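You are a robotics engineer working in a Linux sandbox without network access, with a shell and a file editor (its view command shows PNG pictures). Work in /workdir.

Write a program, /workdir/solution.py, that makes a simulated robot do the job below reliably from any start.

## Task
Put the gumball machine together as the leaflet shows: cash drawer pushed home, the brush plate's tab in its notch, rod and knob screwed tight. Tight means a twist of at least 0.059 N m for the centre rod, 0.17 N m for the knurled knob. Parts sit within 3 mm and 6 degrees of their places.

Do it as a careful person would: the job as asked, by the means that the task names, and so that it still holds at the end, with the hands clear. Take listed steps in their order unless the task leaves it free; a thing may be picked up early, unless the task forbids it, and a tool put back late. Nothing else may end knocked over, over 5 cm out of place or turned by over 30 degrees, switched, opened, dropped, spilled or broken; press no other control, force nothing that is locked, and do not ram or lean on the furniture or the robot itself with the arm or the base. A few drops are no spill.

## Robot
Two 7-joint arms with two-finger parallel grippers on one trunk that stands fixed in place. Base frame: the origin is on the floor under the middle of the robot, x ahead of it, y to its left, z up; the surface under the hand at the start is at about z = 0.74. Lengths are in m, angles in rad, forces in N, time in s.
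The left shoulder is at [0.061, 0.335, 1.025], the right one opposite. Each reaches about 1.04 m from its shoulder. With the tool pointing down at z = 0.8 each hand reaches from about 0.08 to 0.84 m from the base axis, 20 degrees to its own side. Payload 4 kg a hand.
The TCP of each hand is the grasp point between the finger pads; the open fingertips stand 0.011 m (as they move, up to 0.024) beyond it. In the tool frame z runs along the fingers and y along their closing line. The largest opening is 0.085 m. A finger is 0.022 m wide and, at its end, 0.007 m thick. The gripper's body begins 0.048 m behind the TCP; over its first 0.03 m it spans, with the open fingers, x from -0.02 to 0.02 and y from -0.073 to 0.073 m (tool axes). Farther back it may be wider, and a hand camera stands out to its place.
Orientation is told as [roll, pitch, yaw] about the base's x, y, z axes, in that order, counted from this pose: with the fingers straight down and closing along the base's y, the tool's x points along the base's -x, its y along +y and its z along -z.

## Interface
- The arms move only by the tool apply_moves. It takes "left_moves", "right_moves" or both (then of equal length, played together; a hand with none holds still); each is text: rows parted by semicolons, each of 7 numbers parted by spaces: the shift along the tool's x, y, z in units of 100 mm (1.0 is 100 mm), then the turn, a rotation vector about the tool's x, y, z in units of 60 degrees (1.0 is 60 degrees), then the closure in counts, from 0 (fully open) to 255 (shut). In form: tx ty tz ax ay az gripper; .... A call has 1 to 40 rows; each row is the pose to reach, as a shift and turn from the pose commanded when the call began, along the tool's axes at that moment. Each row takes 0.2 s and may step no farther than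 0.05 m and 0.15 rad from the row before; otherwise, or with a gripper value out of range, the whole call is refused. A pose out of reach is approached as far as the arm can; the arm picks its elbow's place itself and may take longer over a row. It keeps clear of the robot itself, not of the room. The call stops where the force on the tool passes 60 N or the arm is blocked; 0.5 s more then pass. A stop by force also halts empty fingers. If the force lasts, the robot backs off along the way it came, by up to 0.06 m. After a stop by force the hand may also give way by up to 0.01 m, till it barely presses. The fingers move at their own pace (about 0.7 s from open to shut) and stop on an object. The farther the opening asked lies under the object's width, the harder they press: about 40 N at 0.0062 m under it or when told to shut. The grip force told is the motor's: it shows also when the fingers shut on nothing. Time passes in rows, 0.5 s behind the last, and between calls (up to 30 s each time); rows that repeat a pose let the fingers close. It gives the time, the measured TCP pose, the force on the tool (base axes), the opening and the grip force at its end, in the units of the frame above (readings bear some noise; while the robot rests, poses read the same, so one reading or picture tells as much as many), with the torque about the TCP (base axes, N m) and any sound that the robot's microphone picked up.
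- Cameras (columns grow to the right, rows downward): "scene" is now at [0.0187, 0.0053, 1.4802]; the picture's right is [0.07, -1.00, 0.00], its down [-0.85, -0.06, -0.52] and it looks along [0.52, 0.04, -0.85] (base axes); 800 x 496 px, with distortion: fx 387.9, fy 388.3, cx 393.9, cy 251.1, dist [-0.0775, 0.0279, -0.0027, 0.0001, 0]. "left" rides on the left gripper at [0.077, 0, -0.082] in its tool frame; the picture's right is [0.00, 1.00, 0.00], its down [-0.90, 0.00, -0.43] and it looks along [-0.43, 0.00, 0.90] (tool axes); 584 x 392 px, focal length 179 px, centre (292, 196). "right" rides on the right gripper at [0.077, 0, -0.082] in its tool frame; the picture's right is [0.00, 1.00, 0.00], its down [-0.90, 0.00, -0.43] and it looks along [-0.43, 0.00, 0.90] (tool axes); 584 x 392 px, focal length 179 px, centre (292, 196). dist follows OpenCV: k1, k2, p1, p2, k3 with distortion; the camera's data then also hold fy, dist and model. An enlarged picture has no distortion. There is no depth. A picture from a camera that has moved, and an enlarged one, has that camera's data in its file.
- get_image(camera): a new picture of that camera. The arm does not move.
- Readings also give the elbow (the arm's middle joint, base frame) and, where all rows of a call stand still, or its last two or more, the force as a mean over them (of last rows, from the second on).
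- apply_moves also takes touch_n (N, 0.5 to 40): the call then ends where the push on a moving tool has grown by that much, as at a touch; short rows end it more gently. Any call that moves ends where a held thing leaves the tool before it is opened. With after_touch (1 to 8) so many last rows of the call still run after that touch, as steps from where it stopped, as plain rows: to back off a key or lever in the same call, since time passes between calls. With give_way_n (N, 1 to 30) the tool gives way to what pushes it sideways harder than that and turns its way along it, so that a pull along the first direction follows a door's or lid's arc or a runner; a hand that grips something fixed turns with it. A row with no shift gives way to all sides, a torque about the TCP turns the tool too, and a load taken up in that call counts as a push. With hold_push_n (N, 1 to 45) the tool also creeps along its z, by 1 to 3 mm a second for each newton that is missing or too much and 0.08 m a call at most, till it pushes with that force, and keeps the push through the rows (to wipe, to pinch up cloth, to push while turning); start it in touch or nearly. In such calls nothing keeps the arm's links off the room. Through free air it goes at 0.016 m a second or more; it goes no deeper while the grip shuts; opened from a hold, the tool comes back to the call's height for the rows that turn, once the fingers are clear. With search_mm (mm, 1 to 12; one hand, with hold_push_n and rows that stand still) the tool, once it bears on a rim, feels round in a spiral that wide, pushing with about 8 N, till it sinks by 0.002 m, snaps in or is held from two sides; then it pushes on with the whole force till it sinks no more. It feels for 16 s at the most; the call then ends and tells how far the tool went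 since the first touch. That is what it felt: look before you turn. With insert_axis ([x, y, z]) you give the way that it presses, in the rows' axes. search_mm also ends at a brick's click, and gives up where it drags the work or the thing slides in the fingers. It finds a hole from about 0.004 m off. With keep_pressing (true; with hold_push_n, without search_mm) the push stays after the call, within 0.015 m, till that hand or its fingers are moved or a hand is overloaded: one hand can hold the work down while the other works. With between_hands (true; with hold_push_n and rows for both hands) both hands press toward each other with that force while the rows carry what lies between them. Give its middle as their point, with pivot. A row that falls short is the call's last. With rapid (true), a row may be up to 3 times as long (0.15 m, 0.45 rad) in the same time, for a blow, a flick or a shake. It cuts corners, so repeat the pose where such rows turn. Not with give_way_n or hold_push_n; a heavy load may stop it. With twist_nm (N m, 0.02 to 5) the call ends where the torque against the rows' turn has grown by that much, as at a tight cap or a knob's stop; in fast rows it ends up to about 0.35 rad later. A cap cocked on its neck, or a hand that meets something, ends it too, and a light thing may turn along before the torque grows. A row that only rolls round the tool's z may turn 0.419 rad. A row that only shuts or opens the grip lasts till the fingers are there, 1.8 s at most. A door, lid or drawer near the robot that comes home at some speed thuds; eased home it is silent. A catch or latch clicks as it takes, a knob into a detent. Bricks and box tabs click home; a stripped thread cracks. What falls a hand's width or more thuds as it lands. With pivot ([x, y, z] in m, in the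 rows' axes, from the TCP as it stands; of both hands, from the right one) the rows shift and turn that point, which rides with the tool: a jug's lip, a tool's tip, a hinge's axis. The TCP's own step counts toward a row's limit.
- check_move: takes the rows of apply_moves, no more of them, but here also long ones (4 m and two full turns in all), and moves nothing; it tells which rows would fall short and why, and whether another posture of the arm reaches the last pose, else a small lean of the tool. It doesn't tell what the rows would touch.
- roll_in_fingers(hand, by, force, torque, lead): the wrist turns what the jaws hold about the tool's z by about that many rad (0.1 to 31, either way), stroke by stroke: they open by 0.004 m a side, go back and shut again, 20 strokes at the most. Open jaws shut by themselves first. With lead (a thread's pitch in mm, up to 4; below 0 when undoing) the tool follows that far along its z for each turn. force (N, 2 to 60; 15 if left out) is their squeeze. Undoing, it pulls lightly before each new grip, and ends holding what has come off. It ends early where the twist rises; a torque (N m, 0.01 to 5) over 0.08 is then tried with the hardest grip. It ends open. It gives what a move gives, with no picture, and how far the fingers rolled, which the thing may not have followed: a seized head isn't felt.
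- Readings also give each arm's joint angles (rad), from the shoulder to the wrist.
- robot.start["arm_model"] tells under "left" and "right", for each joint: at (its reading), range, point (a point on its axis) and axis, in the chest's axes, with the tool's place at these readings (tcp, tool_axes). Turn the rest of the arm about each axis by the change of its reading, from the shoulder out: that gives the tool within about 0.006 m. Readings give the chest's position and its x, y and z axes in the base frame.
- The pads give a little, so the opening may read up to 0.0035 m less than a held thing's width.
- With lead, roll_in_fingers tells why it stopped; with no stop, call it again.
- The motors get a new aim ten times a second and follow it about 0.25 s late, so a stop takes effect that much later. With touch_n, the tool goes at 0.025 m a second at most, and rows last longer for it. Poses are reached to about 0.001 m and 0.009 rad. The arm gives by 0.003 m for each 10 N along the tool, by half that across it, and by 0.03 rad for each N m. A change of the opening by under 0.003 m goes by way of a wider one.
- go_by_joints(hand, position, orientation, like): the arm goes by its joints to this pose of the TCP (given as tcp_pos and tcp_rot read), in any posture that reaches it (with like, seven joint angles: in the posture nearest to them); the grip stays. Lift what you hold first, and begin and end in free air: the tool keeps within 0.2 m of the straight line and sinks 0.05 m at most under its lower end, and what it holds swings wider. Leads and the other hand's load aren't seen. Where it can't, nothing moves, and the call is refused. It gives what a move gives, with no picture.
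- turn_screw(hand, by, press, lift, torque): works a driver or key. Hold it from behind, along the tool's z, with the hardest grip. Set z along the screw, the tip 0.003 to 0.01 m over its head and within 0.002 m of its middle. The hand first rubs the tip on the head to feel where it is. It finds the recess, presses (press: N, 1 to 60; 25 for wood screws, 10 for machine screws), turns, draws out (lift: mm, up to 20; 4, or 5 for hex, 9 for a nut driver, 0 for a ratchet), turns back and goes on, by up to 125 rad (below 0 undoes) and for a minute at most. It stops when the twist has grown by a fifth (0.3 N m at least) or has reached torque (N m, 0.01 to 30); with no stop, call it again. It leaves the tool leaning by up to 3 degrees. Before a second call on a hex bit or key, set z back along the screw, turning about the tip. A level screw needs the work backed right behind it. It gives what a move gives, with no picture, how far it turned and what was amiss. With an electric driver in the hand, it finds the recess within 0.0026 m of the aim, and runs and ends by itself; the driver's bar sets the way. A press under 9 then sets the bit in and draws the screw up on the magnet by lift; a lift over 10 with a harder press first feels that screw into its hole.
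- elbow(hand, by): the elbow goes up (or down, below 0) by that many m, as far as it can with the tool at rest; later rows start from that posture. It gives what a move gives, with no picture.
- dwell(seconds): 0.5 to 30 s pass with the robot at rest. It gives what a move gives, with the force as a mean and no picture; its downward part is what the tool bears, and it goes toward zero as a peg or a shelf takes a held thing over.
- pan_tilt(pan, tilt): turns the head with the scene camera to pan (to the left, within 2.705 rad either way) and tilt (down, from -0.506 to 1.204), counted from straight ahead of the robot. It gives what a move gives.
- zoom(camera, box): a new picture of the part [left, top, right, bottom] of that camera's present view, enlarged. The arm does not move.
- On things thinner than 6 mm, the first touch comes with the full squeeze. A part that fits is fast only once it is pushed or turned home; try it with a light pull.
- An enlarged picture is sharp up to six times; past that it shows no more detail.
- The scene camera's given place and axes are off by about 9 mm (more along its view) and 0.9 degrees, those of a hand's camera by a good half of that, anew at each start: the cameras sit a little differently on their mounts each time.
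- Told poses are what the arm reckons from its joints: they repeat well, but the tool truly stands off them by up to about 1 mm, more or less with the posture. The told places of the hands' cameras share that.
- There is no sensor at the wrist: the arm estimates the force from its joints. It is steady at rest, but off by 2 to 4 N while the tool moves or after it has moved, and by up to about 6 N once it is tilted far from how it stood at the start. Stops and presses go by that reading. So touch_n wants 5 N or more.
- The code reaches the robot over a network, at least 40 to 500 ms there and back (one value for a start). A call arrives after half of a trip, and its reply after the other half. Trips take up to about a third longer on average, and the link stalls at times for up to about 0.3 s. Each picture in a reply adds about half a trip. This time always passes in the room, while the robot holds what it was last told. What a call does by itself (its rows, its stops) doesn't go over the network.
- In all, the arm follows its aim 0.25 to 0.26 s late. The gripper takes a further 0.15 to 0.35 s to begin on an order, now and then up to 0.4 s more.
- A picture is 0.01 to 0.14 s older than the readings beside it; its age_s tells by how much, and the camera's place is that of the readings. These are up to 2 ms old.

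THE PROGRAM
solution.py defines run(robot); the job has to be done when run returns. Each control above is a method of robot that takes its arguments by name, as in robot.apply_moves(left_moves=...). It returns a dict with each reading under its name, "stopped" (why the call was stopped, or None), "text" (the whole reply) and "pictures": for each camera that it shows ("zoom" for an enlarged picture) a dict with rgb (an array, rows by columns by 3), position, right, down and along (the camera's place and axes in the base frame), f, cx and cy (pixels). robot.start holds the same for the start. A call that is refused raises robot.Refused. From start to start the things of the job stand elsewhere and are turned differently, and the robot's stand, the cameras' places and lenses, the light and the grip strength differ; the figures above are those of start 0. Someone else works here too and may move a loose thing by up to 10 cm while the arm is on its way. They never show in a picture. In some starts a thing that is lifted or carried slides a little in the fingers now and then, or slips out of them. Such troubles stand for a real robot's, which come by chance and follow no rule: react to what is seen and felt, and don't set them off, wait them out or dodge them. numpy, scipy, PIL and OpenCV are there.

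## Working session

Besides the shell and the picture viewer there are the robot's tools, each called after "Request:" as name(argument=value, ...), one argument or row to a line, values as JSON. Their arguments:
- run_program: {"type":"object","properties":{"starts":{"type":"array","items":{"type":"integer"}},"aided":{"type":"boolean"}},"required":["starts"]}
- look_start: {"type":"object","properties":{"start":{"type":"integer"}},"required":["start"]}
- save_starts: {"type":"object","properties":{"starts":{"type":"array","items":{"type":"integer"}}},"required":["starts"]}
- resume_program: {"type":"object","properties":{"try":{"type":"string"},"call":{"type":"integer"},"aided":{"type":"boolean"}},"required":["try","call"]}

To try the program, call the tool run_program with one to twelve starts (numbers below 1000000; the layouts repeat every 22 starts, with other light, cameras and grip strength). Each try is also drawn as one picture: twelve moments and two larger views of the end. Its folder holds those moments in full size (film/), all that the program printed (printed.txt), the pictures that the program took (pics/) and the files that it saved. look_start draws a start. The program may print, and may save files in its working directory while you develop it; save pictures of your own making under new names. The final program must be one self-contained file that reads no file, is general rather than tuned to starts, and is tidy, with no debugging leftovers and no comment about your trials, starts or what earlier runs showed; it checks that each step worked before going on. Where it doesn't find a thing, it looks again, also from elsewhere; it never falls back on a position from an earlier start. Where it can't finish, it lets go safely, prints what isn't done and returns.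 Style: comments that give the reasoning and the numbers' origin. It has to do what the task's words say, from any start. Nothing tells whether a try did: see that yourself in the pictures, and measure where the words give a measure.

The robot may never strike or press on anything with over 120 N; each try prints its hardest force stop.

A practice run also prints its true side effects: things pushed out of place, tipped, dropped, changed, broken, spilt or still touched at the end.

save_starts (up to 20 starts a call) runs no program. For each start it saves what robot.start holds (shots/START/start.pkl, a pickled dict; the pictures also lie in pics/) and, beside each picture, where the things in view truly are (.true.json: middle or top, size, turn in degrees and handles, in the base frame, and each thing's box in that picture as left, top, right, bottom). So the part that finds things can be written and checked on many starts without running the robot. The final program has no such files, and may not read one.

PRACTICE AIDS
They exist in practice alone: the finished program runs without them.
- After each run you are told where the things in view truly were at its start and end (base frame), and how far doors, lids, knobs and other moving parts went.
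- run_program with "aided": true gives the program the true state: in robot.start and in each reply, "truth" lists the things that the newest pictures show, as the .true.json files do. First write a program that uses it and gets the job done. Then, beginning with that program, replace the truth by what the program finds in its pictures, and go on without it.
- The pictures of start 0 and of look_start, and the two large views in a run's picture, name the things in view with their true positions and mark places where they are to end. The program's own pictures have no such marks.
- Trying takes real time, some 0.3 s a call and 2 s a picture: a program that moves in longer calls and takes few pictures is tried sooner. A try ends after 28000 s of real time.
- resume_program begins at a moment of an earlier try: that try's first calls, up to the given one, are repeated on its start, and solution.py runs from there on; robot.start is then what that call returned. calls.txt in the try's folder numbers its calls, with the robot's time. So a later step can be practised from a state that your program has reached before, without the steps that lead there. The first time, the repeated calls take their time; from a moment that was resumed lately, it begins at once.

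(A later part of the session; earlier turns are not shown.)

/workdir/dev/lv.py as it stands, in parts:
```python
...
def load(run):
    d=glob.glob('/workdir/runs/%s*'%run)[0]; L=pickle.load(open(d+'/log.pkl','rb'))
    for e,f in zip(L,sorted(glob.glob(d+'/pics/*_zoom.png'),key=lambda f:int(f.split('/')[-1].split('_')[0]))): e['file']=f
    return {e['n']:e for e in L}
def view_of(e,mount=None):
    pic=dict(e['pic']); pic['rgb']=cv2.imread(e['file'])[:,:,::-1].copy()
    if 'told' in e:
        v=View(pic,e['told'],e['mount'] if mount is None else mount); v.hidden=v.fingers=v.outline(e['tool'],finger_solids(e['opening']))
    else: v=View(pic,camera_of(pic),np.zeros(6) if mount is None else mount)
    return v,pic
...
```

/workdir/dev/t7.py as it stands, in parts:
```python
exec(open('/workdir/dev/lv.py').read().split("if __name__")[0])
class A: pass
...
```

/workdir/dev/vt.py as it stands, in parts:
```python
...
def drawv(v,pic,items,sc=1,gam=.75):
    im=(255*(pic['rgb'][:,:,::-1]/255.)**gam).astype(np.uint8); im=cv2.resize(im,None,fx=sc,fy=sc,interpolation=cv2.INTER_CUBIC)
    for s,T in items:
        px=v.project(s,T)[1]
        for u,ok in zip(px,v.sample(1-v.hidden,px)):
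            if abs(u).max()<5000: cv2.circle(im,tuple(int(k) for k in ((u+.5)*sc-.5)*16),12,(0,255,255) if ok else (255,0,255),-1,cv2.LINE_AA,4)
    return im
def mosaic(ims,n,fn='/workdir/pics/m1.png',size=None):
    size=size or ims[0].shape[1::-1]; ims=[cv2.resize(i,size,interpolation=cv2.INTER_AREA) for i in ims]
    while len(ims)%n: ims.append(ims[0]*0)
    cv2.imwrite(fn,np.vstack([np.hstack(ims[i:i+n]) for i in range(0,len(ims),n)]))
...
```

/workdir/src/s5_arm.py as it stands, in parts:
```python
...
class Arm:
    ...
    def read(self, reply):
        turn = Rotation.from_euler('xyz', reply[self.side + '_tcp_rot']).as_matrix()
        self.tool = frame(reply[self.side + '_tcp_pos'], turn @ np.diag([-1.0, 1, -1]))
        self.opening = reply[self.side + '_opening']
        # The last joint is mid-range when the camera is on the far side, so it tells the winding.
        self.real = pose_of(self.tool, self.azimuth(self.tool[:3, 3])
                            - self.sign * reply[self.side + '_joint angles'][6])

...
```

```bash
cd /workdir; cat src/s8_job.py; cat dev/hook.py dev/mk.sh dev/ed.py
```

```text
# ---------------------------------------------------------------- the job

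BASE = dict(ring='globe', lid='rod', knob='lid')    # what a part is lined up with, if not the body
RUN_UP = dict(globe=0.014, ring=0.018)              # these two come down far before they can touch
# The twists to screw to: well over the 0.059 and 0.17 N m asked, since the arm only estimates them.
TWIST = dict(rod=0.12, knob=0.26)
TOUCH = 6           # N; the estimated force wanders by 2 to 4
DEEP = 0.0015       # a part that stops within this of its seat's height is down
SETBACKS = 5       # so many failed steps are made up for


class Job(Scout):
    """Handles the parts."""

    def __init__(self, robot):
        super().__init__(robot)
        self.done = []          # the parts that are checked to be home
        self.origins = {}       # name: where it was last picked up off the machine
        self.prepared = False

    # ------------------------------------------------------------ picking up and setting down

    def grasp(self, name, plan):
        """Closes the fingers on a thing, after a last look at it."""
        arm, shape, grip, known = plan.arm, SHAPES[name], GRIPS[name], self.things[name]
        arm.set_fingers(grip.opening)
        self.go(arm, backed(plan.grip, BACK))
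        view = arm.view(surroundings(shape, known, 0.012))
        view.focus(known, self.things)
        part = settle_on(view, shape, known, 0.009, np.inf if name == 'rod' else 0.2)
        if view.match(shape, part)[0] < SURE:
            raise Setback(f'the {name} is no longer where it was', name)
        self.note(name, part)
        turn = wrap(yaw_of(part) - yaw_of(known), shape.period) if grip.headings else 0
        pose = grip_pose(name, part, plan.grip[3] + turn, plan.grip[4])
        arm.move(backed(pose, min(0.012 + (shape.height - grip.low) / np.cos(pose[4]), BACK)), speed=0.1)
        arm.exit = [backed(pose, BACK)]
        if arm.move(pose, speed=0.025, touch=TOUCH + 2):
            raise Setback(f'the fingers met something at the {name}', name)
        arm.set_fingers(0)
        if abs(arm.opening - grip.width) > 0.0035:
            raise Setback(f'the fingers shut to {arm.opening / MM:.0f} mm at the {name}', name)
        arm.load, arm.held = name, np.linalg.inv(arm.tool) @ part

    def pick(self, name, plan):
        """Grasps a part and lifts it clear."""
        arm = plan.arm
        self.grasp(name, plan)
        part, rise = self.things[name], RAISE
        if name in self.mounted:
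            self.mounted.remove(name)
            rise = TABLE + HOVER[name] - part[2, 3]
        else:
            self.origins[name] = part
        arm.exit = [shifted(arm.pose, rise * UP)]
        arm.leave()

    def look_in_hand(self, arm):
        """Measures how the part sits in the fingers. As a rule it has only been pushed to their
        middle. If it has slid, that was along the pads or about their closing line."""
        name, shape = arm.load, SHAPES[arm.load]
        view = arm.view(surroundings(shape, arm.tool @ arm.held, 0.008))
        before, (forward, across, down) = arm.tool @ arm.held, arm.tool[:3, :3].T
        level = np.r_[SLIDE, TURN[:shape.period > 0]]
        steady = view.fit(shape, before, level)
        pads = put(before, np.array(GRIPS[name].point))
        turned = [frame(pads, spin(angle * across)) @ frame(-pads, np.eye(3)) @ before for angle in steps(0.5, 0.05)]
        shifts = np.array([x * forward + z * down for x, z in product(steps(0.012, 0.0015), repeat=2)])
        slid = max((view.fit(shape, start, np.r_[level, LIFT, [np.r_[0, 0, 0, across]]])
                    for start in (steady, view.search(shape, turned, shifts, 0.0015))),
                   key=lambda pose: view.evidence(shape, pose))
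        part = slid if view.evidence(shape, slid) > 1.15 * view.evidence(shape, steady) + 2 else steady
        if view.match(shape, part)[0] < LIKELY:
            raise Setback(f'the {name} does not show in the fingers')
        arm.held = np.linalg.inv(arm.tool) @ part

    def lower(self, arm, goal, run_up=np.inf):
        """Lowers the held part to this frame by touch. Returns how far it stays above it."""
        end = arm.pose_for(goal, arm.held)
        if arm.pose[2] - end[2] < run_up + MM or not arm.move(shifted(end, run_up * UP), touch=TOUCH + 2):
            arm.move(shifted(end, -0.002 * UP), speed=0.012, touch=TOUCH)
        return (arm.tool @ arm.held)[2, 3] - goal[2, 3]

    def let_go(self, arm):
        """Opens the fingers and draws them back."""
        name = arm.load
        arm.release(GRIPS[name].opening)
        arm.exit = [backed(arm.pose, BACK)]
        arm.leave()

    def set_down(self, arm, goal):
        name = arm.load
        self.go(arm, shifted(arm.pose_for(goal, arm.held), RAISE * UP))
        try:
            self.look_in_hand(arm)
        except Setback:
            pass        # it is set down by touch all the same
        arm.move(shifted(arm.pose_for(goal, arm.held), 0.022 * UP), speed=0.08)
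        self.lower(arm, goal)
        self.note(name, goal)
        self.let_go(arm)

    def set_aside(self, name, lanes, site):
        plan = self.planner.aside(name, self.things, lanes, site)
        if not plan:
            raise Setback(f'no hand can take the {name} to a free place', name)
        self.pick(name, plan)
        self.set_down(plan.arm, plan.goal)

    def slide_body(self, site):
        """Draws the body over the table by its post."""
        body = self.things['body']
        shift = site[:3, 3] - body[:3, 3]
        plans = []
        for plan in self.planner.grips('body', body, self.things):
            poses = [shifted(plan.grip, shift / 2), shifted(plan.grip, shift), backed(shifted(plan.grip, shift), BACK)]
            plans.append(plan._replace(cost=plan.cost + self.planner.price(
                plan.arm, poses, hand_lumps(GRIPS['body'].opening), without(self.things, 'body'))))
        plan = cheapest(plan for plan in plans if plan.cost < np.inf)
        if not plan:
            raise Setback('no hand can move the body', 'body')
        arm = plan.arm
        self.grasp('body', plan)
        arm.exit = []
        arm.move(shifted(arm.pose, site[:3, 3] - self.things['body'][:3, 3]), speed=0.04)
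        self.note('body', site)
        self.let_go(arm)
        if not self.inspect('body', site):
            raise Setback('the body has not arrived', 'body')

    def prepare(self):
        """Brings the body where the hands can work on it, and clears the drawer's way."""
        site, lanes, blockers = self.planner.site(self.things)
        self.prepared = not blockers and apart(site, self.things['body']) < MM
        for name in blockers:
            self.set_aside(name, lanes, site)
            self.survey()
        if apart(site, self.things['body']) > 0.015:
            self.slide_body(site)

    # ------------------------------------------------------------ mounting

    def sight(self, arm, name):
        """Measures what the part goes onto. Returns the body's frame, centred on that."""
        base = BASE.get(name, 'body')
        shape, known = MOUNTED[base], self.things[base]
        view = arm.view(surroundings(shape, known, 0.008))
        view.focus(known, without(self.things, arm.load))
        if arm.load and arm.load != 'globe':
            view.hidden |= view.outline(arm.tool @ arm.held, SHAPES[arm.load].solids)
        seen = settle_on(view, shape, known, 0.006, np.inf if base == 'rod' else 0.06)
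        if view.match(shape, seen)[0] < LIKELY:
            raise Setback('the machine is no longer where it was', 'body')
        if base == 'body':
            self.note('body', seen)
        return upright(seen[:2, 3], yaw_of(self.things['body']))

    def feel_down(self, arm, name, seat):
        """Works a part down that has stopped on an edge. Returns how far it stays above its seat."""
        if name == 'plate':     # its tab has about a degree of play in the notch
            swings = [arm.pose + [0, 0, 0, turn, 0, 0] for turn in (0, -0.06, 0.06, 0)]
            arm.press([pose for a, b in zip(swings, swings[1:]) for pose in between(a, b, 1, 0.015)], 4)
        if (arm.tool @ arm.held)[2, 3] - seat[2, 3] > DEEP:
            arm.press([arm.pose] * 2, 6, search_mm=3)
        return (arm.tool @ arm.held)[2, 3] - seat[2, 3]

    def put_on(self, name, plan):
        """Lowers the held part over the machine's axis till it is seated, or bears on its thread."""
        arm, yaw = plan.arm, yaw_of(plan.goal) - yaw_of(self.things['body'])
        self.pick(name, plan)
        for _ in range(3):
            hover = arm.pose_for(seat_of(name, self.things['body'], HOVER[name], yaw=yaw), arm.held)
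            self.go(arm, self.planner.sighting(arm, hover, self.things))
            self.look_in_hand(arm)
            if name == 'knob' and not self.coaxial(arm):
                raise Setback('the knob sits askew in the fingers')
            base = self.sight(arm, name)
            hover = arm.pose_for(seat_of(name, base, HOVER[name], yaw=yaw), arm.held)
            seat = seat_of(name, base, SEAT[name] + THREAD.get(name, 0), yaw=yaw)
            arm.move(shifted(hover, max(arm.pose[2] - hover[2], 0) * UP), hover, speed=0.08)
            arm.exit = [hover]
            short = self.lower(arm, seat, RUN_UP.get(name, np.inf))
            if short > DEEP and name != 'ring':     # the ring would only tip over the globe's neck
                short = self.feel_down(arm, name, seat)
            if short < DEEP:
                self.things[name] = seat
                self.mounted.append(name)
                return
            arm.leave()
        raise Setback(f'the {name} does not go down')

    @staticmethod
    def coaxial(arm):
        """Whether the held part would run true when the wrist turns."""
        return norm(put(arm.held, np.array(GRIPS[arm.load].point))[:2]) < 0.0012 and arm.held[2, 2] < -np.cos(0.03)

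    def check(self, arm, name):
        """Makes sure, with a picture from just over it, that a part sits level on its seat."""
        shape, seat = MOUNTED[name], self.things[name]
        view = arm.view(surroundings(shape, seat, 0.01))
        view.focus(seat, self.things)
        level = settle_on(view, shape, seat, 0.003, np.inf if name == 'rod' else 0.1)
        free = view.fit(shape, level, np.r_[SLIDE, LIFT, LEAN, TURN[:shape.period > 0]])
        askew = lean_of(free) > 0.045 or free[2, 3] - seat[2, 3] > 0.002
        if view.match(shape, level)[0] < SURE or askew and view.evidence(shape, free) > 1.1 * view.evidence(shape, level):
            raise Setback(f'the {name} does not sit right')
        self.things[name] = level

    def screw(self, arm, name):
        """Turns a part home with the fingers. It is tight when the twist is reached twice, and
        the second time without turning further."""
        arm.exit = [shifted(arm.pose, BACK * UP)]
        left, was_tight = 2 * np.pi * (THREAD[name] + 0.004) / PITCH, False
        for _ in range(12):
            rolled, tight = arm.roll(3 if was_tight else 14, TWIST[name])
            if tight and was_tight and abs(rolled) < 0.2:
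                arm.release(GRIPS[name].opening)
                arm.leave()
                self.things[name] = seat_of(name, upright(arm.pose[:2]))
                return
            left, was_tight = left - abs(rolled), tight
            if left < 0:
                break
        raise Setback(f'the {name} does not get tight')

    def regrip(self, name):
        """Takes hold of a part that stands on its thread, from straight above."""
        plan = self.planner.screwing(name, self.things)
        if not plan:
            raise Setback(f'no hand can turn the {name}', 'body')
        self.grasp(name, plan)
        return plan.arm

    def put_drawer_in(self, plan):
        """Lands the drawer's end on the plinth's lip, and slides it in as far as the hand can."""
        arm, name = plan.arm, 'drawer'
        self.pick(name, plan)
        for lift in (0.0005, 0.0015, -0.0005):      # the slot is 2.4 mm higher than the drawer
            clear = arm.pose_for(seat_of(name, self.things['body'], HOVER[name], DRAWER_CLEAR), arm.held)
            self.go(arm, shifted(clear, 0.05 * UP))
            self.look_in_hand(arm)
            body = self.sight(arm, name)
            clear, over, lip, inside = (
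                arm.pose_for(seat_of(name, body, height, out), arm.held)
                for height, out in ((HOVER[name], DRAWER_CLEAR), (HOVER[name], DRAWER_LIP),
                                    (SEAT[name] + lift, DRAWER_LIP), (SEAT[name] + lift, DRAWER_IN)))
            arm.move(clear, over, speed=0.06)
            arm.move(lip, speed=0.02)
            arm.exit = [lip, clear]
            arm.move(inside, speed=0.02, touch=TOUCH + 2)
            if norm((arm.real - inside)[:2]) < 0.008:
                self.things[name] = seat_of(name, body, out=DRAWER_IN)
                self.mounted.append(name)
                self.let_go(arm)
                return
            arm.leave()
        raise Setback('the drawer does not go in')

    def drawer_gap(self, arm):
        """How far the drawer stands out, from a picture of it and the body."""
        body = self.things['body']
        front = MOUNTED['drawer']
        view = arm.view(np.r_[surroundings(SHAPES['body'], body, 0.005),
                              put(seat_of('drawer', body, out=DRAWER_IN + 0.01), front.hull)])
        body = settle_on(view, SHAPES['body'], body, 0.006, 0.06)
        home = seat_of('drawer', body)
        drawer = view.search(front, [home], np.arange(-0.003, 0.045, MM)[:, None] * home[:3, 0], MM)
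        drawer = view.fit(front, drawer, SLIDE)
        if min(view.match(SHAPES['body'], body)[0], view.match(front, drawer)[0]) < LIKELY:
            raise Setback('the drawer does not show in the body', 'body')
        self.note('body', body)
        self.things['drawer'] = drawer
        return (drawer - home)[:3, 3] @ home[:3, 0]

    def push_drawer_home(self):
        """Pushes the drawer's handle with shut fingertips, till a picture shows no gap."""
        plan = self.planner.pushing(self.things)
        if not plan:
            raise Setback('no hand can push the drawer', 'body')
        arm, planned = plan.arm, self.things['body']
        lookout = self.planner.lookout(put(planned, np.array([0.07, 0, 0.03])), self.things, [arm])
        for beyond in (0.0005, 0.0015, 0.003, None):
            arm.set_fingers(0.085)
            self.go(arm, lookout.grip)
            gap = self.drawer_gap(arm)
            if gap < MM:
                return
            if beyond is None:
                raise Setback('the drawer does not go home')
            out = self.things['body'][:3, 0]
            end = pose_of(self.things['body'] @ np.linalg.inv(planned) @ tool_frame(plan.grip), plan.grip[3])
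            start = shifted(end, (gap + 0.008) * out)
            arm.set_fingers(0)
            self.go(arm, shifted(start, 0.06 * UP))
            arm.exit = [arm.pose]
            if arm.move(start, speed=0.025, touch=TOUCH + 2):
                raise Setback('the fingers met something before the drawer', 'body')
            arm.exit = [start, *arm.exit]
            arm.move(shifted(end, -beyond * out), speed=0.012, touch=TOUCH + 3)
            arm.leave()

    def mount(self, name):
        """Takes the next step with this part."""
        if name != 'drawer' or name not in self.mounted:
            plan = self.planner.direct(name, self.things[name], self.things)
            if not plan:
                return self.set_aside(name, np.zeros((0, 5)), self.things['body'])
        if name == 'drawer':
            if name not in self.mounted:
                self.put_drawer_in(plan)
            self.push_drawer_home()
        else:
            arm = plan.arm
            self.put_on(name, plan)
            if name not in THREAD:
                self.let_go(arm)
            else:
                if not self.coaxial(arm):
                    self.let_go(arm)
                    arm = self.regrip(name)
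                self.screw(arm, name)
            self.check(arm, name)
        self.done.append(name)

    # ------------------------------------------------------------ the whole

    def step(self):
        self.survey()
        if self.doubt:
            for arm in self.arms:
                if not arm.calibrated:
                    self.calibrate(arm)
            self.calibrate_scene()
        elif not self.prepared:
            self.prepare()
        else:
            self.mount(ORDER[len(self.done)])

    def free_hands(self):
        """Backs out, and sets down what is held."""
        for arm in self.arms:
            if arm.load == 'body':
                self.let_go(arm)
            elif arm.load:
                arm.leave()
                self.set_down(arm, self.origins[arm.load])
            elif arm.exit:
                arm.set_fingers(min(arm.opening + 0.012, 0.085))
                arm.leave()

    def work(self):
        setbacks = 0
        for _ in range(40 + SETBACKS):
            try:
                self.free_hands()
                if len(self.done) == len(ORDER):
                    return self.park()
                self.step()
            except (Setback, self.robot.Refused) as setback:
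                print(f'Trying again: {setback}.')
                setbacks += 1
                if setbacks > SETBACKS:
                    break
                lost = getattr(setback, 'lost', None)
                if lost not in self.mounted:
                    self.things.pop(lost, None)
        raise GiveUp('too many steps have failed')


def run(robot):
    job = Job(robot)
    try:
        job.work()
        print('The gumball machine is put together.')
    except GiveUp as reason:
        print(f'Giving up: {reason}. Not done: {", ".join(ORDER[len(job.done):])}.')
        try:
            job.free_hands()
            job.park()
        except (Setback, robot.Refused) as setback:
            print(f'The hands could not be cleared: {setback}.')


# ======== DEV HOOK
import time as _t, pickle as _p, traceback as _tb
np.set_printoptions(precision=1, suppress=True, linewidth=200)
_TR = {}; _LOG = []; _S = dict(n=0, clock=0, t0=_t.time())
def _tpose(t):
    n = t['name'].split()[-1]; y = np.radians(t['yaw']); c = np.array(t['centre'])
    c = c + {'body': .006, 'plate': .0027}.get(n, 0) * unit(y + np.pi / 2)
    return upright(c, y, t['foot_top_z'][0])
def _err(name, pose):
    t = _TR.get(name)
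    if not t: return ''
    T = _tpose(t); per = SHAPES[name].period
    return 'err %s%s tt%s' % ((pose - T)[:3, 3] * 1000, ' y%.1f' % np.degrees(wrap(yaw_of(pose) - yaw_of(T), per)) if per else '', t.get('tilt'))
def _say(*a): print('[%d %.0fs]' % (_S['n'], _S['clock']), *a)
class _Robot:
    def __init__(s, r): s.r = r; s.start = r.start; s.Refused = r.Refused
    def __getattr__(s, k):
        def call(**kw):
            rep = getattr(s.r, k)(**kw); _S['n'] += 1; _S['clock'] = rep.get('clock', _S['clock']); _S['rep'] = rep
            for t in rep.get('truth') or []: _TR[t['name'].split()[-1]] = t
            snd = [l for l in rep['text'].split('\n') if 'sound' in l.lower() or 'microphone' in l.lower()]
            if snd or rep.get('stopped') and 'touch' not in rep['stopped'] and 'twist' not in rep['stopped']: _say('  !', k, rep.get('stopped'), snd)
            if k == 'zoom':
                pic = rep['pictures']['zoom']; _S['pic'] = _S['n']
                _LOG.append(dict(n=_S['n'], cam=kw['camera'], truth=rep.get('truth'), pic={**{a: b for a, b in pic.items() if a != 'rgb'}}))
            return rep
        return call
def _wrap(cls, name, after=None, before=None):
    old = getattr(cls, name)
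    def new(self, *a, **k):
        if before: before(self, *a, **k)
        r = old(self, *a, **k)
        if after: after(self, r, *a, **k)
        return r
    setattr(cls, name, new)
def _viewed(arm, v, pts):
    _LOG[-1].update(told=v.told, mount=arm.mount.copy(), tool=arm.tool.copy(), opening=arm.opening, load=arm.load, held=arm.held, things=dict(_S['job'].things), why=_tb.extract_stack()[-3].name)
_wrap(Arm, 'view', _viewed)
def _matched(v, r, shape, pose):
    why = _tb.extract_stack()[-3].name
    if why in ('candidates', 'survey', 'calibrate_scene', 'locate'): return
    name = [n for d in (SHAPES, MOUNTED) for n, s in d.items() if s is shape][0]
    _LOG[-1].setdefault('fits', []).append((name, shape is not SHAPES[name], pose))
    if why != 'calibrate' or r[0] < .5: _say(' ', why, name, 'm %.2f/%.2f' % r, 'lean %.1f' % np.degrees(lean_of(pose)), _err(name, pose))
_wrap(View, 'match', _matched)
_wrap(Job, 'calibrate', lambda j, r, arm: _say('calibrated', arm.side, arm.mount * 1000))
_wrap(Job, 'calibrate_scene', lambda j, r: _say('scene', j.scene_mount * 1000, '|', ' '.join('%s %s' % (n, _err(n, T)[4:].split(' tt')[0]) for n, T in j.things.items())))
_wrap(Job, 'grasp', lambda j, r, n, p: _say('  opening %.1f' % (p.arm.opening * 1000)), lambda j, n, p: _say('GRASP', n, p.arm.side, 'h %.2f t %.2f cost %.2f' % (p.grip[3], p.grip[4], p.cost)))
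_wrap(Job, 'lower', lambda j, r, arm, g, *u: _say('  lowered short %.1f' % (r * 1000), 'off', ((arm.tool @ arm.held) - g)[:2, 3] * 1000, 'F', np.array(_S['rep'][arm.side + '_ft_force'])))
_wrap(Job, 'feel_down', lambda j, r, arm, n, s: _say('  felt short %.1f' % (r * 1000), 'off', ((arm.tool @ arm.held) - s)[:2, 3] * 1000))
_wrap(Job, 'drawer_gap', lambda j, r, arm: _say('  gap %.1f' % (r * 1000)))
_wrap(Job, 'set_aside', None, lambda j, n, l, s: _say('ASIDE', n))
_wrap(Job, 'slide_body', None, lambda j, s: _say('SLIDE', (s - j.things['body'])[:2, 3] * 1000))
_wrap(Job, 'face', lambda j, r, b: _say('  face', None if r is None else _err('body', r)))
_wrap(Job, 'hunt', None, lambda j, n: _say('HUNT', n))
_wrap(Arm, 'roll', lambda a, r, *x: _say('  rolled', r, 'z %.1f' % ((a.real[2] - TABLE) * 1000)))
_wrap(Job, '__init__', lambda j, r, rb: _S.update(job=j))
_run = run
def run(robot):
    try: _run(_Robot(robot))
    except Exception: print(_tb.format_exc())
    _p.dump(_LOG, open('log.pkl', 'wb'))
    _say('END real %.0fs cpu %.0fs' % (_t.time() - _S['t0'], _t.process_time()))
#!/bin/sh
cd /workdir; cat src/s?_*.py > solution.py; [ "$1" = final ] || cat dev/hook.py $1 >> solution.py; python3 -m pyflakes solution.py 2>/dev/null; python3 -c "import solution"; wc -l solution.py
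import glob
def sub(a,b,cnt=1):
    hits=[f for f in sorted(glob.glob('/workdir/src/s?_*.py')) if a in open(f).read()]
    n=sum(open(f).read().count(a) for f in hits)
    assert n>=1 and (cnt==0 or n==cnt),(n,a)
    for f in hits:
        s=open(f).read(); open(f,'w').write(s.replace(a,b))
def cut(a,b,new):
    """replace from a up to (not including) b"""
    hits=[f for f in sorted(glob.glob('/workdir/src/s?_*.py')) if a in open(f).read()]
    assert len(hits)==1,(hits,a); s=open(hits[0]).read(); assert s.count(a)==1,a; i=s.index(a); j=s.index(b,i+1) if b else len(s)
    open(hits[0],'w').write(s[:i]+new+s[j:])
```

```bash
cd /workdir; cat dev/lv.py; ls dev runs shots; ls runs/020_start7 | head -30
```

```text
import pickle,sys,time,glob,json
for f in sorted(glob.glob('/workdir/src/s?_*.py')): exec(open(f).read())
exec(open('/workdir/dev/vt.py').read().split("np.set_printoptions")[1].join(["np.set_printoptions",""]))
def load(run):
    d=glob.glob('/workdir/runs/%s*'%run)[0]; L=pickle.load(open(d+'/log.pkl','rb'))
    for e,f in zip(L,sorted(glob.glob(d+'/pics/*_zoom.png'),key=lambda f:int(f.split('/')[-1].split('_')[0]))): e['file']=f
    return {e['n']:e for e in L}
def view_of(e,mount=None):
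    pic=dict(e['pic']); pic['rgb']=cv2.imread(e['file'])[:,:,::-1].copy()
    if 'told' in e:
        v=View(pic,e['told'],e['mount'] if mount is None else mount); v.hidden=v.fingers=v.outline(e['tool'],finger_solids(e['opening']))
    else: v=View(pic,camera_of(pic),np.zeros(6) if mount is None else mount)
    return v,pic
def truths(e): return {t['name'].split()[-1]:t for t in e['truth'] or []}
if __name__=='__main__' and sys.argv[0].endswith('lv.py'):
    L=load(sys.argv[1]); ims=[]
    for n in map(int,sys.argv[3:]):
        e=L[n]; v,pic=view_of(e)
        im=drawv(v,pic,[((MOUNTED if m else SHAPES)[nm],T) for nm,m,T in e.get('fits',[])]); cv2.putText(im,'%d %s'%(n,e.get('why','')),(5,15),0,.5,(255,255,255)); ims.append(im)
    mosaic(ims,int(sys.argv[2]),size=(584,392))
dev:
e1.py
e10.py
e11.py
e12.py
e2.py
e3.py
e4.py
e5.py
e6.py
e7.py
e8.py
e9.py
ed.py
g1.py
g2.py
g3.py
g4.py
g5.py
hook.py
kin.py
lay.py
lib0.py
lib1.py
lib2.py
lv.py
maps.pkl
meas.py
mk.sh
models.py
mos.py
t1.py
t2.py
t3.py
t4.py
t5.py
t6.py
t7.py
vt.py

runs:
002_start0
003_start0
004_start4
005_start4
006_start9
007_start0
007_start1
007_start10
007_start11
007_start2
007_start3
007_start4
007_start5
007_start6
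007_start7
007_start8
007_start9
008_start9
009_start9
010_start9
011_start9
012_start9
013_start9
014_start9
015_start9
016_start9
017_start9
018_start9
019_start9
020_start0
020_start1
020_start10
020_start7

shots:
0
1
10
11
2
3
4
5
6
7
8
9
calls.txt
film
film.png
log.pkl
pics
printed.txt
solution.py
```

```bash
cd /workdir; grep -v "changed by as much" runs/020_start7/printed.txt | cut -c1-200 | head -120
```

```text
[10 29s]   close_up body m 0.74/1.00 lean 0.0 err [-0.3  3.9 -4.5] y179.7 tt0
[14 41s]   close_up body m 0.68/1.00 lean 0.0 err [-5.6  5.7  0.2] y0.6 tt0
[18 54s]   close_up body m 0.65/1.00 lean 0.0 err [ 3.8  0.9 -3.2] y179.6 tt0
[18 54s]   face err [-0.3  3.9  0. ] y-0.3 tt0
[22 66s]   close_up block m 0.96/1.00 lean 0.0 err [-6.1  0.1  2.7] y0.3 tt0
[25 70s]   close_up lid m 0.91/1.00 lean 0.0 err [-4.8  5.3  1.6] tt0
[28 76s]   close_up wheel m 0.90/1.00 lean 0.0 err [-5.7 -3.1  3.8] tt0
[31 82s]   close_up drawer m 0.73/1.00 lean 0.0 err [-4.4  3.8  2. ] y0.8 tt0
[34 88s]   close_up ring m 0.82/1.00 lean 0.0 err [-4.6 -2.9 -0.3] tt0
[38 98s]   close_up plate m 0.88/1.00 lean 0.0 err [-2.   3.5 -4.8] y-0.1 tt0
[41 102s]   close_up globe m 0.57/1.00 lean 0.0 err [ 0.1  3.6 -5.2] tt0
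[44 106s]   close_up knob m 0.69/1.00 lean 0.0 err [ 0.5  3.9 -3.9] tt0
[66 157s] calibrated left [ 2.5  0.6 -4.9  2.9  5.7 -6.7]
[86 210s] calibrated right [ 1.6 -4.3 -0.2  5.  -2.1  5.3]
[88 218s] scene [ 1.  -6.   9.3  8.1  9.   0.6] | body [-0.5  0.4  0. ] y0.1 rod [-0.2  1.   0. ] y-0.1 block [-0.2  1.   0. ] y-0.1 lid [-0.6  1.3  0. ] wheel [-1.   0.4  0. ] drawer [ 0.  -0.2  0. ]
[89 218s] ASIDE ring
[89 218s] GRASP ring left h -0.54 t 0.00 cost 0.20
[93 230s]   grasp ring m 0.86/1.00 lean 0.0 err [-0.5  0.2  0. ] tt0
[96 234s]   opening 59.3
[100 238s]   look_in_hand ring m 0.80/0.78 lean 0.1 err [-1.  -0.5  0.2] tt0
[102 243s]   lowered short 0.2 off [1.  0.1] F [0.6 1.5 1.5]
[106 251s] SLIDE [-60. -60.]
[106 251s] GRASP body left h -0.36 t 0.00 cost 0.00
[110 259s]   grasp body m 0.63/0.95 lean 0.0 err [-0.3  0.3  0. ] y0.5 tt0
[113 264s]   opening 14.0
[119 273s]   close_up body m 0.66/1.00 lean 0.0 err [-0.6  0.   0. ] y0.1 tt0
[123 287s]   close_up body m 0.52/1.00 lean 0.0 err [-0.7  1.1  0. ] y0.1 tt0
[127 302s]   close_up body m 0.59/1.00 lean 0.0 err [-0.9  0.3  0. ] y179.4 tt0
[127 302s]   face err [-0.6  0.   0. ] y0.1 tt0
[130 310s] GRASP drawer right h 0.22 t 0.00 cost 0.30
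[134 321s]   grasp drawer m 0.82/1.00 lean 0.0 err [ 0.6 -0.2  0. ] y0.4 tt0
[137 326s]   opening 14.0
[141 334s]   look_in_hand drawer m 0.85/0.81 lean 0.2 err [-0.6  0.2 -0.1] y-0.1 tt0
[143 335s]   sight body m 0.67/0.19 lean 0.0 err [-0.6  0.1  0. ] y0.1 tt0
[152 350s]   drawer_gap body m 0.60/1.00 lean 0.0 err [-0.2  0.5  0. ] y0.6 tt0
[152 350s]   drawer_gap drawer m 0.56/1.00 lean 0.0 err [-0.5  0.2  0. ] y-0.4 tt0
[152 350s]   gap 27.4
[161 370s]   drawer_gap body m 0.64/1.00 lean 0.0 err [-0.2  0.4  0. ] y0.4 tt0
[161 370s]   drawer_gap drawer m 0.65/1.00 lean 0.0 err [-0.5 -0.2  0. ] y0.4 tt0
[161 370s]   gap 0.6
[163 375s] GRASP wheel left h -0.18 t 0.00 cost 0.00
[167 383s]   grasp wheel m 0.89/1.00 lean 0.0 err [-0.9 -0.3  0. ] tt0
[170 388s]   opening 23.9
[174 394s]   look_in_hand wheel m 0.75/0.73 lean 0.2 err [-0.3  0.2 -0.4] tt0
[176 395s]   sight body m 0.71/0.77 lean 0.0 err [-0.5 -0.1  0. ] y0.1 tt0
[178 401s]   lowered short 0.1 off [-0.2 -0.7] F [-0.3  1.2  3.4]
[182 406s]   check wheel m 0.83/1.00 lean 0.0 err [-0.2 -0.2  0. ] tt0
[184 410s] GRASP plate left h -1.23 t 0.00 cost 0.12
[188 418s]   grasp plate m 0.82/1.00 lean 0.0 err [-0.8 -0.3  0. ] y0.4 tt0
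[191 423s]   opening 32.8
[195 429s]   look_in_hand plate m 0.67/0.69 lean 0.4 err [-0.6  0.3  0.4] y-0.3 tt0
[197 430s]   sight body m 0.71/0.81 lean 0.0 err [-0.8 -0.   0. ] y0.2 tt0
[199 436s]   lowered short 2.0 off [-0.7 -0.3] F [-0.8  1.1  0.6]
[201 447s]   ! apply_moves stopped in row 2 (left hand): it sank and bears again, or is held from two sides; the commanded pose is now the measured one []
[201 447s]   felt short 1.7 off [1.6 0.1]
[205 451s]   look_in_hand plate m 0.45/0.69 lean 0.1 err [-1.1 -1.4  2.3] y-15.6 tt4
[207 453s]   sight body m 0.65/0.80 lean 0.0 err [-0.6 -0.2  0. ] y0.1 tt0
[209 458s]   lowered short 2.0 off [ 0.5 -0.7] F [-1.1  0.1  1.2]
[211 469s]   ! apply_moves stopped in row 2 (left hand): it sank and bears again, or is held from two sides; the commanded pose is now the measured one []
[211 469s]   felt short 1.9 off [ 1.3 -0.2]
[215 473s]   look_in_hand plate m 0.50/0.69 lean 0.1 err [-0.3 -0.8  1. ] y-17.3 tt3
[217 475s]   sight body m 0.68/0.80 lean 0.0 err [-0.7 -0.1  0. ] y0.3 tt0
[219 480s]   lowered short 1.9 off [ 0.7 -0. ] F [-1.9  1.1  5.1]
[221 494s]   ! apply_moves stopped in row 2 (left hand): it sank and bears again, or is held from two sides; the commanded pose is now the measured one []
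[221 494s]   felt short 2.0 off [-0.8 -0.9]
Trying again: the plate does not go down.
[225 501s]   look_in_hand plate m 0.72/0.64 lean 5.5 err [-0.8 -0.6  4.6] y-19.6 tt6
[227 505s]   lowered short 1.1 off [1.3 0. ] F [-0.2  0.8  3.8]
[231 513s] GRASP plate left h -1.23 t 0.00 cost 0.12
[235 520s]   grasp plate m 0.77/1.00 lean 0.0 err [-0.9 -0.7  0. ] y-5.7 tt0
[238 525s]   opening 32.8
[242 531s]   look_in_hand plate m 0.63/0.69 lean 0.2 err [-1.4  0.4  0.5] y-3.5 tt0
[244 532s]   sight body m 0.68/0.81 lean 0.0 err [-0.9  0.1  0. ] y0.3 tt0
[246 538s]   lowered short 2.9 off [-0.3 -0.6] F [-0.8  1.2 -0.3]
[247 542s]   felt short 0.2 off [0.4 0.3]
[251 546s]   check plate m 0.56/1.00 lean 0.0 err [-1.   0.2  0. ] y0.0 tt0
[253 551s] GRASP rod right h 0.85 t 0.45 cost 0.91
[257 559s]   grasp rod m -0.04/1.00 lean 0.0 err [-7.7  2.9  0. ] y-1.3 tt0
Trying again: the rod is no longer where it was.
Traceback (most recent call last):
  File "solution.py", line 1836, in run
    try: _run(_Robot(robot))
         ~~~~^^^^^^^^^^^^^^^
  File "solution.py", line 1766, in run
    job.work()
    ~~~~~~~~^^
  File "solution.py", line 1751, in work
    self.step()
    ~~~~~~~~~^^
  File "solution.py", line 1730, in step
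    self.mount(ORDER[len(self.done)])
    ~~~~~~~~~~^^^^^^^^^^^^^^^^^^^^^^^
  File "solution.py", line 1698, in mount
    plan = self.planner.direct(name, self.things[name], self.things)
                                     ~~~~~~~~~~~^^^^^^
KeyError: 'rod'

[259 564s] END real 834s cpu 37s
```

```bash
cd /workdir; grep -v "changed by as much" runs/020_start0/printed.txt | cut -c1-200 | head -60; cat dev/vt.py; cat start0/pics/000_scene.true.json 2>/dev/null | head -50; ls start0/pics shots/0 shots/0/pics
```

```text
[10 33s]   close_up body m 0.75/1.00 lean 0.0 err [ 2.5  2.2 -0.6] y90.1 tt0
[13 42s]   close_up body m 0.62/1.00 lean 0.0 err [-0.7 -2.6 -1.1] y-179.8 tt0
[13 42s]   face err [2.5 2.2 0. ] y90.1 tt0
[16 52s]   close_up block m 0.94/1.00 lean 0.0 err [ 2.9  1.6 -0.9] y-0.3 tt0
[20 64s]   close_up lid m 0.86/1.00 lean 0.0 err [ 0.6 -1.  -2.5] tt0
[23 71s]   close_up wheel m 0.90/1.00 lean 0.0 err [ 1.6 -0.6  0.7] tt0
[26 77s]   close_up drawer m 0.78/1.00 lean 0.0 err [ 0.3 -0.6 -1.5] y-0.2 tt0
[29 84s]   close_up ring m 0.82/1.00 lean 0.0 err [ 0.7  0.3 -4.3] tt0
[32 89s]   close_up plate m 0.73/1.00 lean 0.0 err [ 0.7  0.7 -1.5] y115.9 tt0
[35 94s]   close_up globe m 0.65/1.00 lean 0.0 err [ 0.8  0.4 -1. ] tt0
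[38 102s]   close_up knob m 0.74/1.00 lean 0.0 err [ 1.3 -0.5  2. ] tt0
[61 171s] calibrated left [ 1.5  1.7 -0.7 -0.9  7.9  2.1]
[84 244s] calibrated right [-1.5  0.1 -3.1 -4.2  3.6  1. ]
[86 253s] scene [ -4.5  -4.5   7.4 -13.  -17.9   2.1] | body [-0.7  0.3  0. ] y90.1 rod [-0.9 -0.3  0. ] y-0.4 block [-0.9 -0.3  0. ] y-0.4 lid [ 0.3 -0.2  0. ] wheel [ 0.7 -0.7  0. ] drawer [-0.4 -0.
[87 253s] ASIDE wheel
[87 253s] GRASP wheel left h -0.61 t 0.15 cost 0.58
[91 268s]   grasp wheel m 0.85/1.00 lean 0.0 err [-0.6 -0.2  0. ] tt0
[94 274s]   opening 23.7
[98 280s]   look_in_hand wheel m 0.74/0.69 lean 0.0 err [-0.4  0.   0. ] tt0
[100 286s]   lowered short -0.1 off [-0.1  0.9] F [-1.3 -1.1 -1.4]
[104 295s] SLIDE [-60.   0.]
[104 295s] GRASP body left h -0.51 t 0.00 cost 0.00
[108 305s]   grasp body m 0.69/0.91 lean 0.0 err [-0.7  0.6  0. ] y90.1 tt0
[111 312s]   opening 14.0
[117 322s]   close_up body m 0.69/1.00 lean 0.0 err [-0.7  0.   0. ] y0.7 tt0
[121 337s]   close_up body m 0.54/1.00 lean 0.0 err [-1.   0.3  0. ] y0.1 tt0
[125 351s]   close_up body m 0.58/1.00 lean 0.0 err [ 0.  -0.6  0. ] y179.7 tt0
[129 368s]   close_up body m 0.63/1.00 lean 0.0 err [-1.   0.2  0. ] y179.6 tt0
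[133 382s]   close_up body m 0.61/1.00 lean 0.0 err [-0.6 -0.2  0. ] y1.1 tt0
[133 382s]   face None
Trying again: the body has not arrived.
[135 390s] HUNT body
Trying again: the body is not to be found.
[180 510s]   close_up body m 0.69/1.00 lean 0.0 err [-0.8 -0.5  0. ] y0.8 tt0
[184 524s]   close_up body m 0.58/1.00 lean 0.0 err [-0.8  0.3  0. ] y0.2 tt0
[188 538s]   close_up body m 0.57/1.00 lean 0.0 err [ 0.2 -0.5  0. ] y-179.0 tt0
[192 555s]   close_up body m 0.59/1.00 lean 0.0 err [-0.9  0.1  0. ] y89.4 tt0
[196 569s]   close_up body m 0.59/1.00 lean 0.0 err [-0.5 -0.2  0. ] y-88.7 tt0
[196 569s]   face None
[196 569s] HUNT body
[236 671s]   close_up body m 0.17/1.00 lean 0.0 err [ -2.5 -13.7   0. ] y-15.5 tt0
Trying again: the body is not to be found.
[244 695s]   close_up body m 0.65/1.00 lean 0.0 err [-0.7 -0.2  0. ] y0.8 tt0
[248 710s]   close_up body m 0.56/1.00 lean 0.0 err [-0.7  0.2  0. ] y0.2 tt0
[252 724s]   close_up body m 0.58/1.00 lean 0.0 err [-0.1 -0.6  0. ] y-178.7 tt0
[256 740s]   close_up body m 0.56/1.00 lean 0.0 err [-1.   0.1  0. ] y90.8 tt0
[260 754s]   close_up body m 0.60/1.00 lean 0.0 err [-0.5 -0.2  0. ] y1.1 tt0
[260 754s]   face None
[260 754s] HUNT body
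Trying again: the body is not to be found.
[305 875s]   close_up body m 0.67/1.00 lean 0.0 err [-0.8 -0.3  0. ] y0.9 tt0
[309 889s]   close_up body m 0.57/1.00 lean 0.0 err [-0.7  0.2  0. ] y0.2 tt0
[313 903s]   close_up body m 0.58/1.00 lean 0.0 err [-0.  -0.7  0. ] y-179.1 tt0
[317 920s]   close_up body m 0.63/1.00 lean 0.0 err [-0.8  0.2  0. ] y179.7 tt0
[321 934s]   close_up body m 0.60/1.00 lean 0.0 err [-0.2 -0.3  0. ] y-88.7 tt0
[321 934s]   face None
[321 934s] HUNT body
[361 1038s]   close_up body m 0.30/1.00 lean 0.0 err [-3.  -5.9  0. ] y0.3 tt0
Trying again: the body is not to be found.
[369 1062s]   close_up body m 0.69/1.00 lean 0.0 err [-0.5 -0.1  0. ] y0.8 tt0
import pickle,sys,time
for f in ('s1_base','s2_shapes','s3_view','s4_find','s5_arm','s6_plan'): exec(open('/workdir/src/%s.py'%f).read())
exec(open('/workdir/dev/models.py').read())
np.set_printoptions(precision=3,suppress=True,linewidth=170)
def tpose(t):
    n=t['name'].split()[-1]; y=np.radians(t['yaw']); c=np.array(t['centre'])
    c=c+{'body':.006,'plate':.0027}.get(n,0)*unit(y+np.pi/2)
    return upright(c,y,t['foot_top_z'][0])
def drawv(v,pic,items,sc=1,gam=.75):
    im=(255*(pic['rgb'][:,:,::-1]/255.)**gam).astype(np.uint8); im=cv2.resize(im,None,fx=sc,fy=sc,interpolation=cv2.INTER_CUBIC)
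    for s,T in items:
        px=v.project(s,T)[1]
        for u,ok in zip(px,v.sample(1-v.hidden,px)):
            if abs(u).max()<5000: cv2.circle(im,tuple(int(k) for k in ((u+.5)*sc-.5)*16),12,(0,255,255) if ok else (255,0,255),-1,cv2.LINE_AA,4)
    return im
def mosaic(ims,n,fn='/workdir/pics/m1.png',size=None):
    size=size or ims[0].shape[1::-1]; ims=[cv2.resize(i,size,interpolation=cv2.INTER_AREA) for i in ims]
    while len(ims)%n: ims.append(ims[0]*0)
    cv2.imwrite(fn,np.vstack([np.hstack(ims[i:i+n]) for i in range(0,len(ims),n)]))
def adjust(name,views,poses,group,free,dims,mounts=None,reaches=(2,1.2,.8,.6),turn=True):
    """views[i] shows poses[group[i]]; refine dims and poses"""
    dims=dict(dims)
    for reach in reaches:
        S=build(name,dims); rows=[];res=[]
        for v,gi in zip(views,group):
            T=poses[gi]; sn=v.snap(S,T,reach*MM); m=v.misses(T,sn)
            J=np.zeros((len(m),len(free)+3*len(poses)))
            allp=S.edges(T,v.eye)[0]
            for k,f in enumerate(free):
                S2=build(name,{**dims,f:dims[f]+.02}); S2.tubes=S2.blocks=(); p2=S2.edges(T,v.eye)[0]
                from scipy.spatial import cKDTree
                dd,ii=cKDTree(p2).query(sn[0]); q=np.where(dd[:,None]<.06*MM,p2[ii],sn[0])
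                J[:,k]=(v.misses(T,(q,*sn[1:]))-m)/.02
            for k,e in enumerate(([MM,0,0,0,0,0],[0,MM,0,0,0,0],[0,0,0,0,0,.02*turn])):
                J[:,len(free)+3*gi+k]=(v.misses(moved(T,np.array(e)*.01),sn)-m)/.01
            rows.append(J);res.append(m)
        J=np.vstack(rows);m=np.concatenate(res); x=np.zeros(J.shape[1])
        for it in range(15):
            w=1/(1+((m+J@x)/(reach/3))**2); x=-np.linalg.solve((J.T*w)@J+.05*np.eye(len(x)),(J.T*w)@m)
        for k,f in enumerate(free): dims[f]+=x[k]
        poses=[moved(T,np.r_[x[len(free)+3*i:][:2]*MM,0,0,0,x[len(free)+3*i+2]*.02*turn]) for i,T in enumerate(poses)]
    print(name,'med %.3f'%np.median(abs(m+J@x)),' '.join('%s=%.2f'%(f,dims[f]) for f in free))
    return dims,poses
shots/0:
pics
start.pkl

shots/0/pics:
000_left.json
000_left.png
000_left.true.json
000_right.json
000_right.png
000_right.true.json
000_scene.json
000_scene.png
000_scene.true.json

start0/pics:
000_left.json
000_left.png
000_right.json
000_right.png
000_scene.json
000_scene.png
```

View /workdir/start0/pics/000_scene.png

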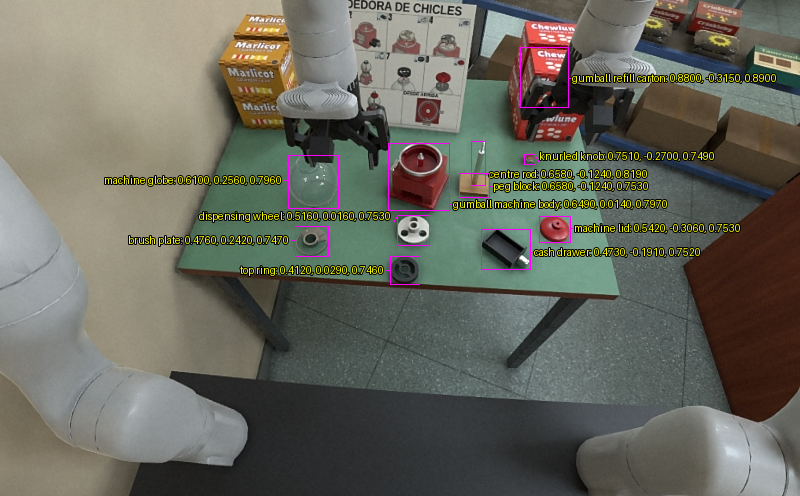

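```bash
cd /workdir; cat > dev/t8.py <<'E'
import sys; sys.argv=['x']+sys.argv[1:]
exec(open('/workdir/dev/lv.py').read())
ims=[]
for run in ('019_start9','020_start0','020_start1','020_start7','020_start10'):
    L=load(run)
    for name in sys.argv[1:]:
        for n,e in L.items():
            if e.get('why')=='close_up' and e.get('fits') and e['fits'][0][0]==name:
                v,pic=view_of(e); im=drawv(v,pic,[]); cv2.putText(im,'%s %d'%(run,n),(5,15),0,.5,(255,255,255)); ims.append(im); break
mosaic(ims,3,size=(584,392))
E
python3 dev/t8.py body plate
```

```text
(no output)
```

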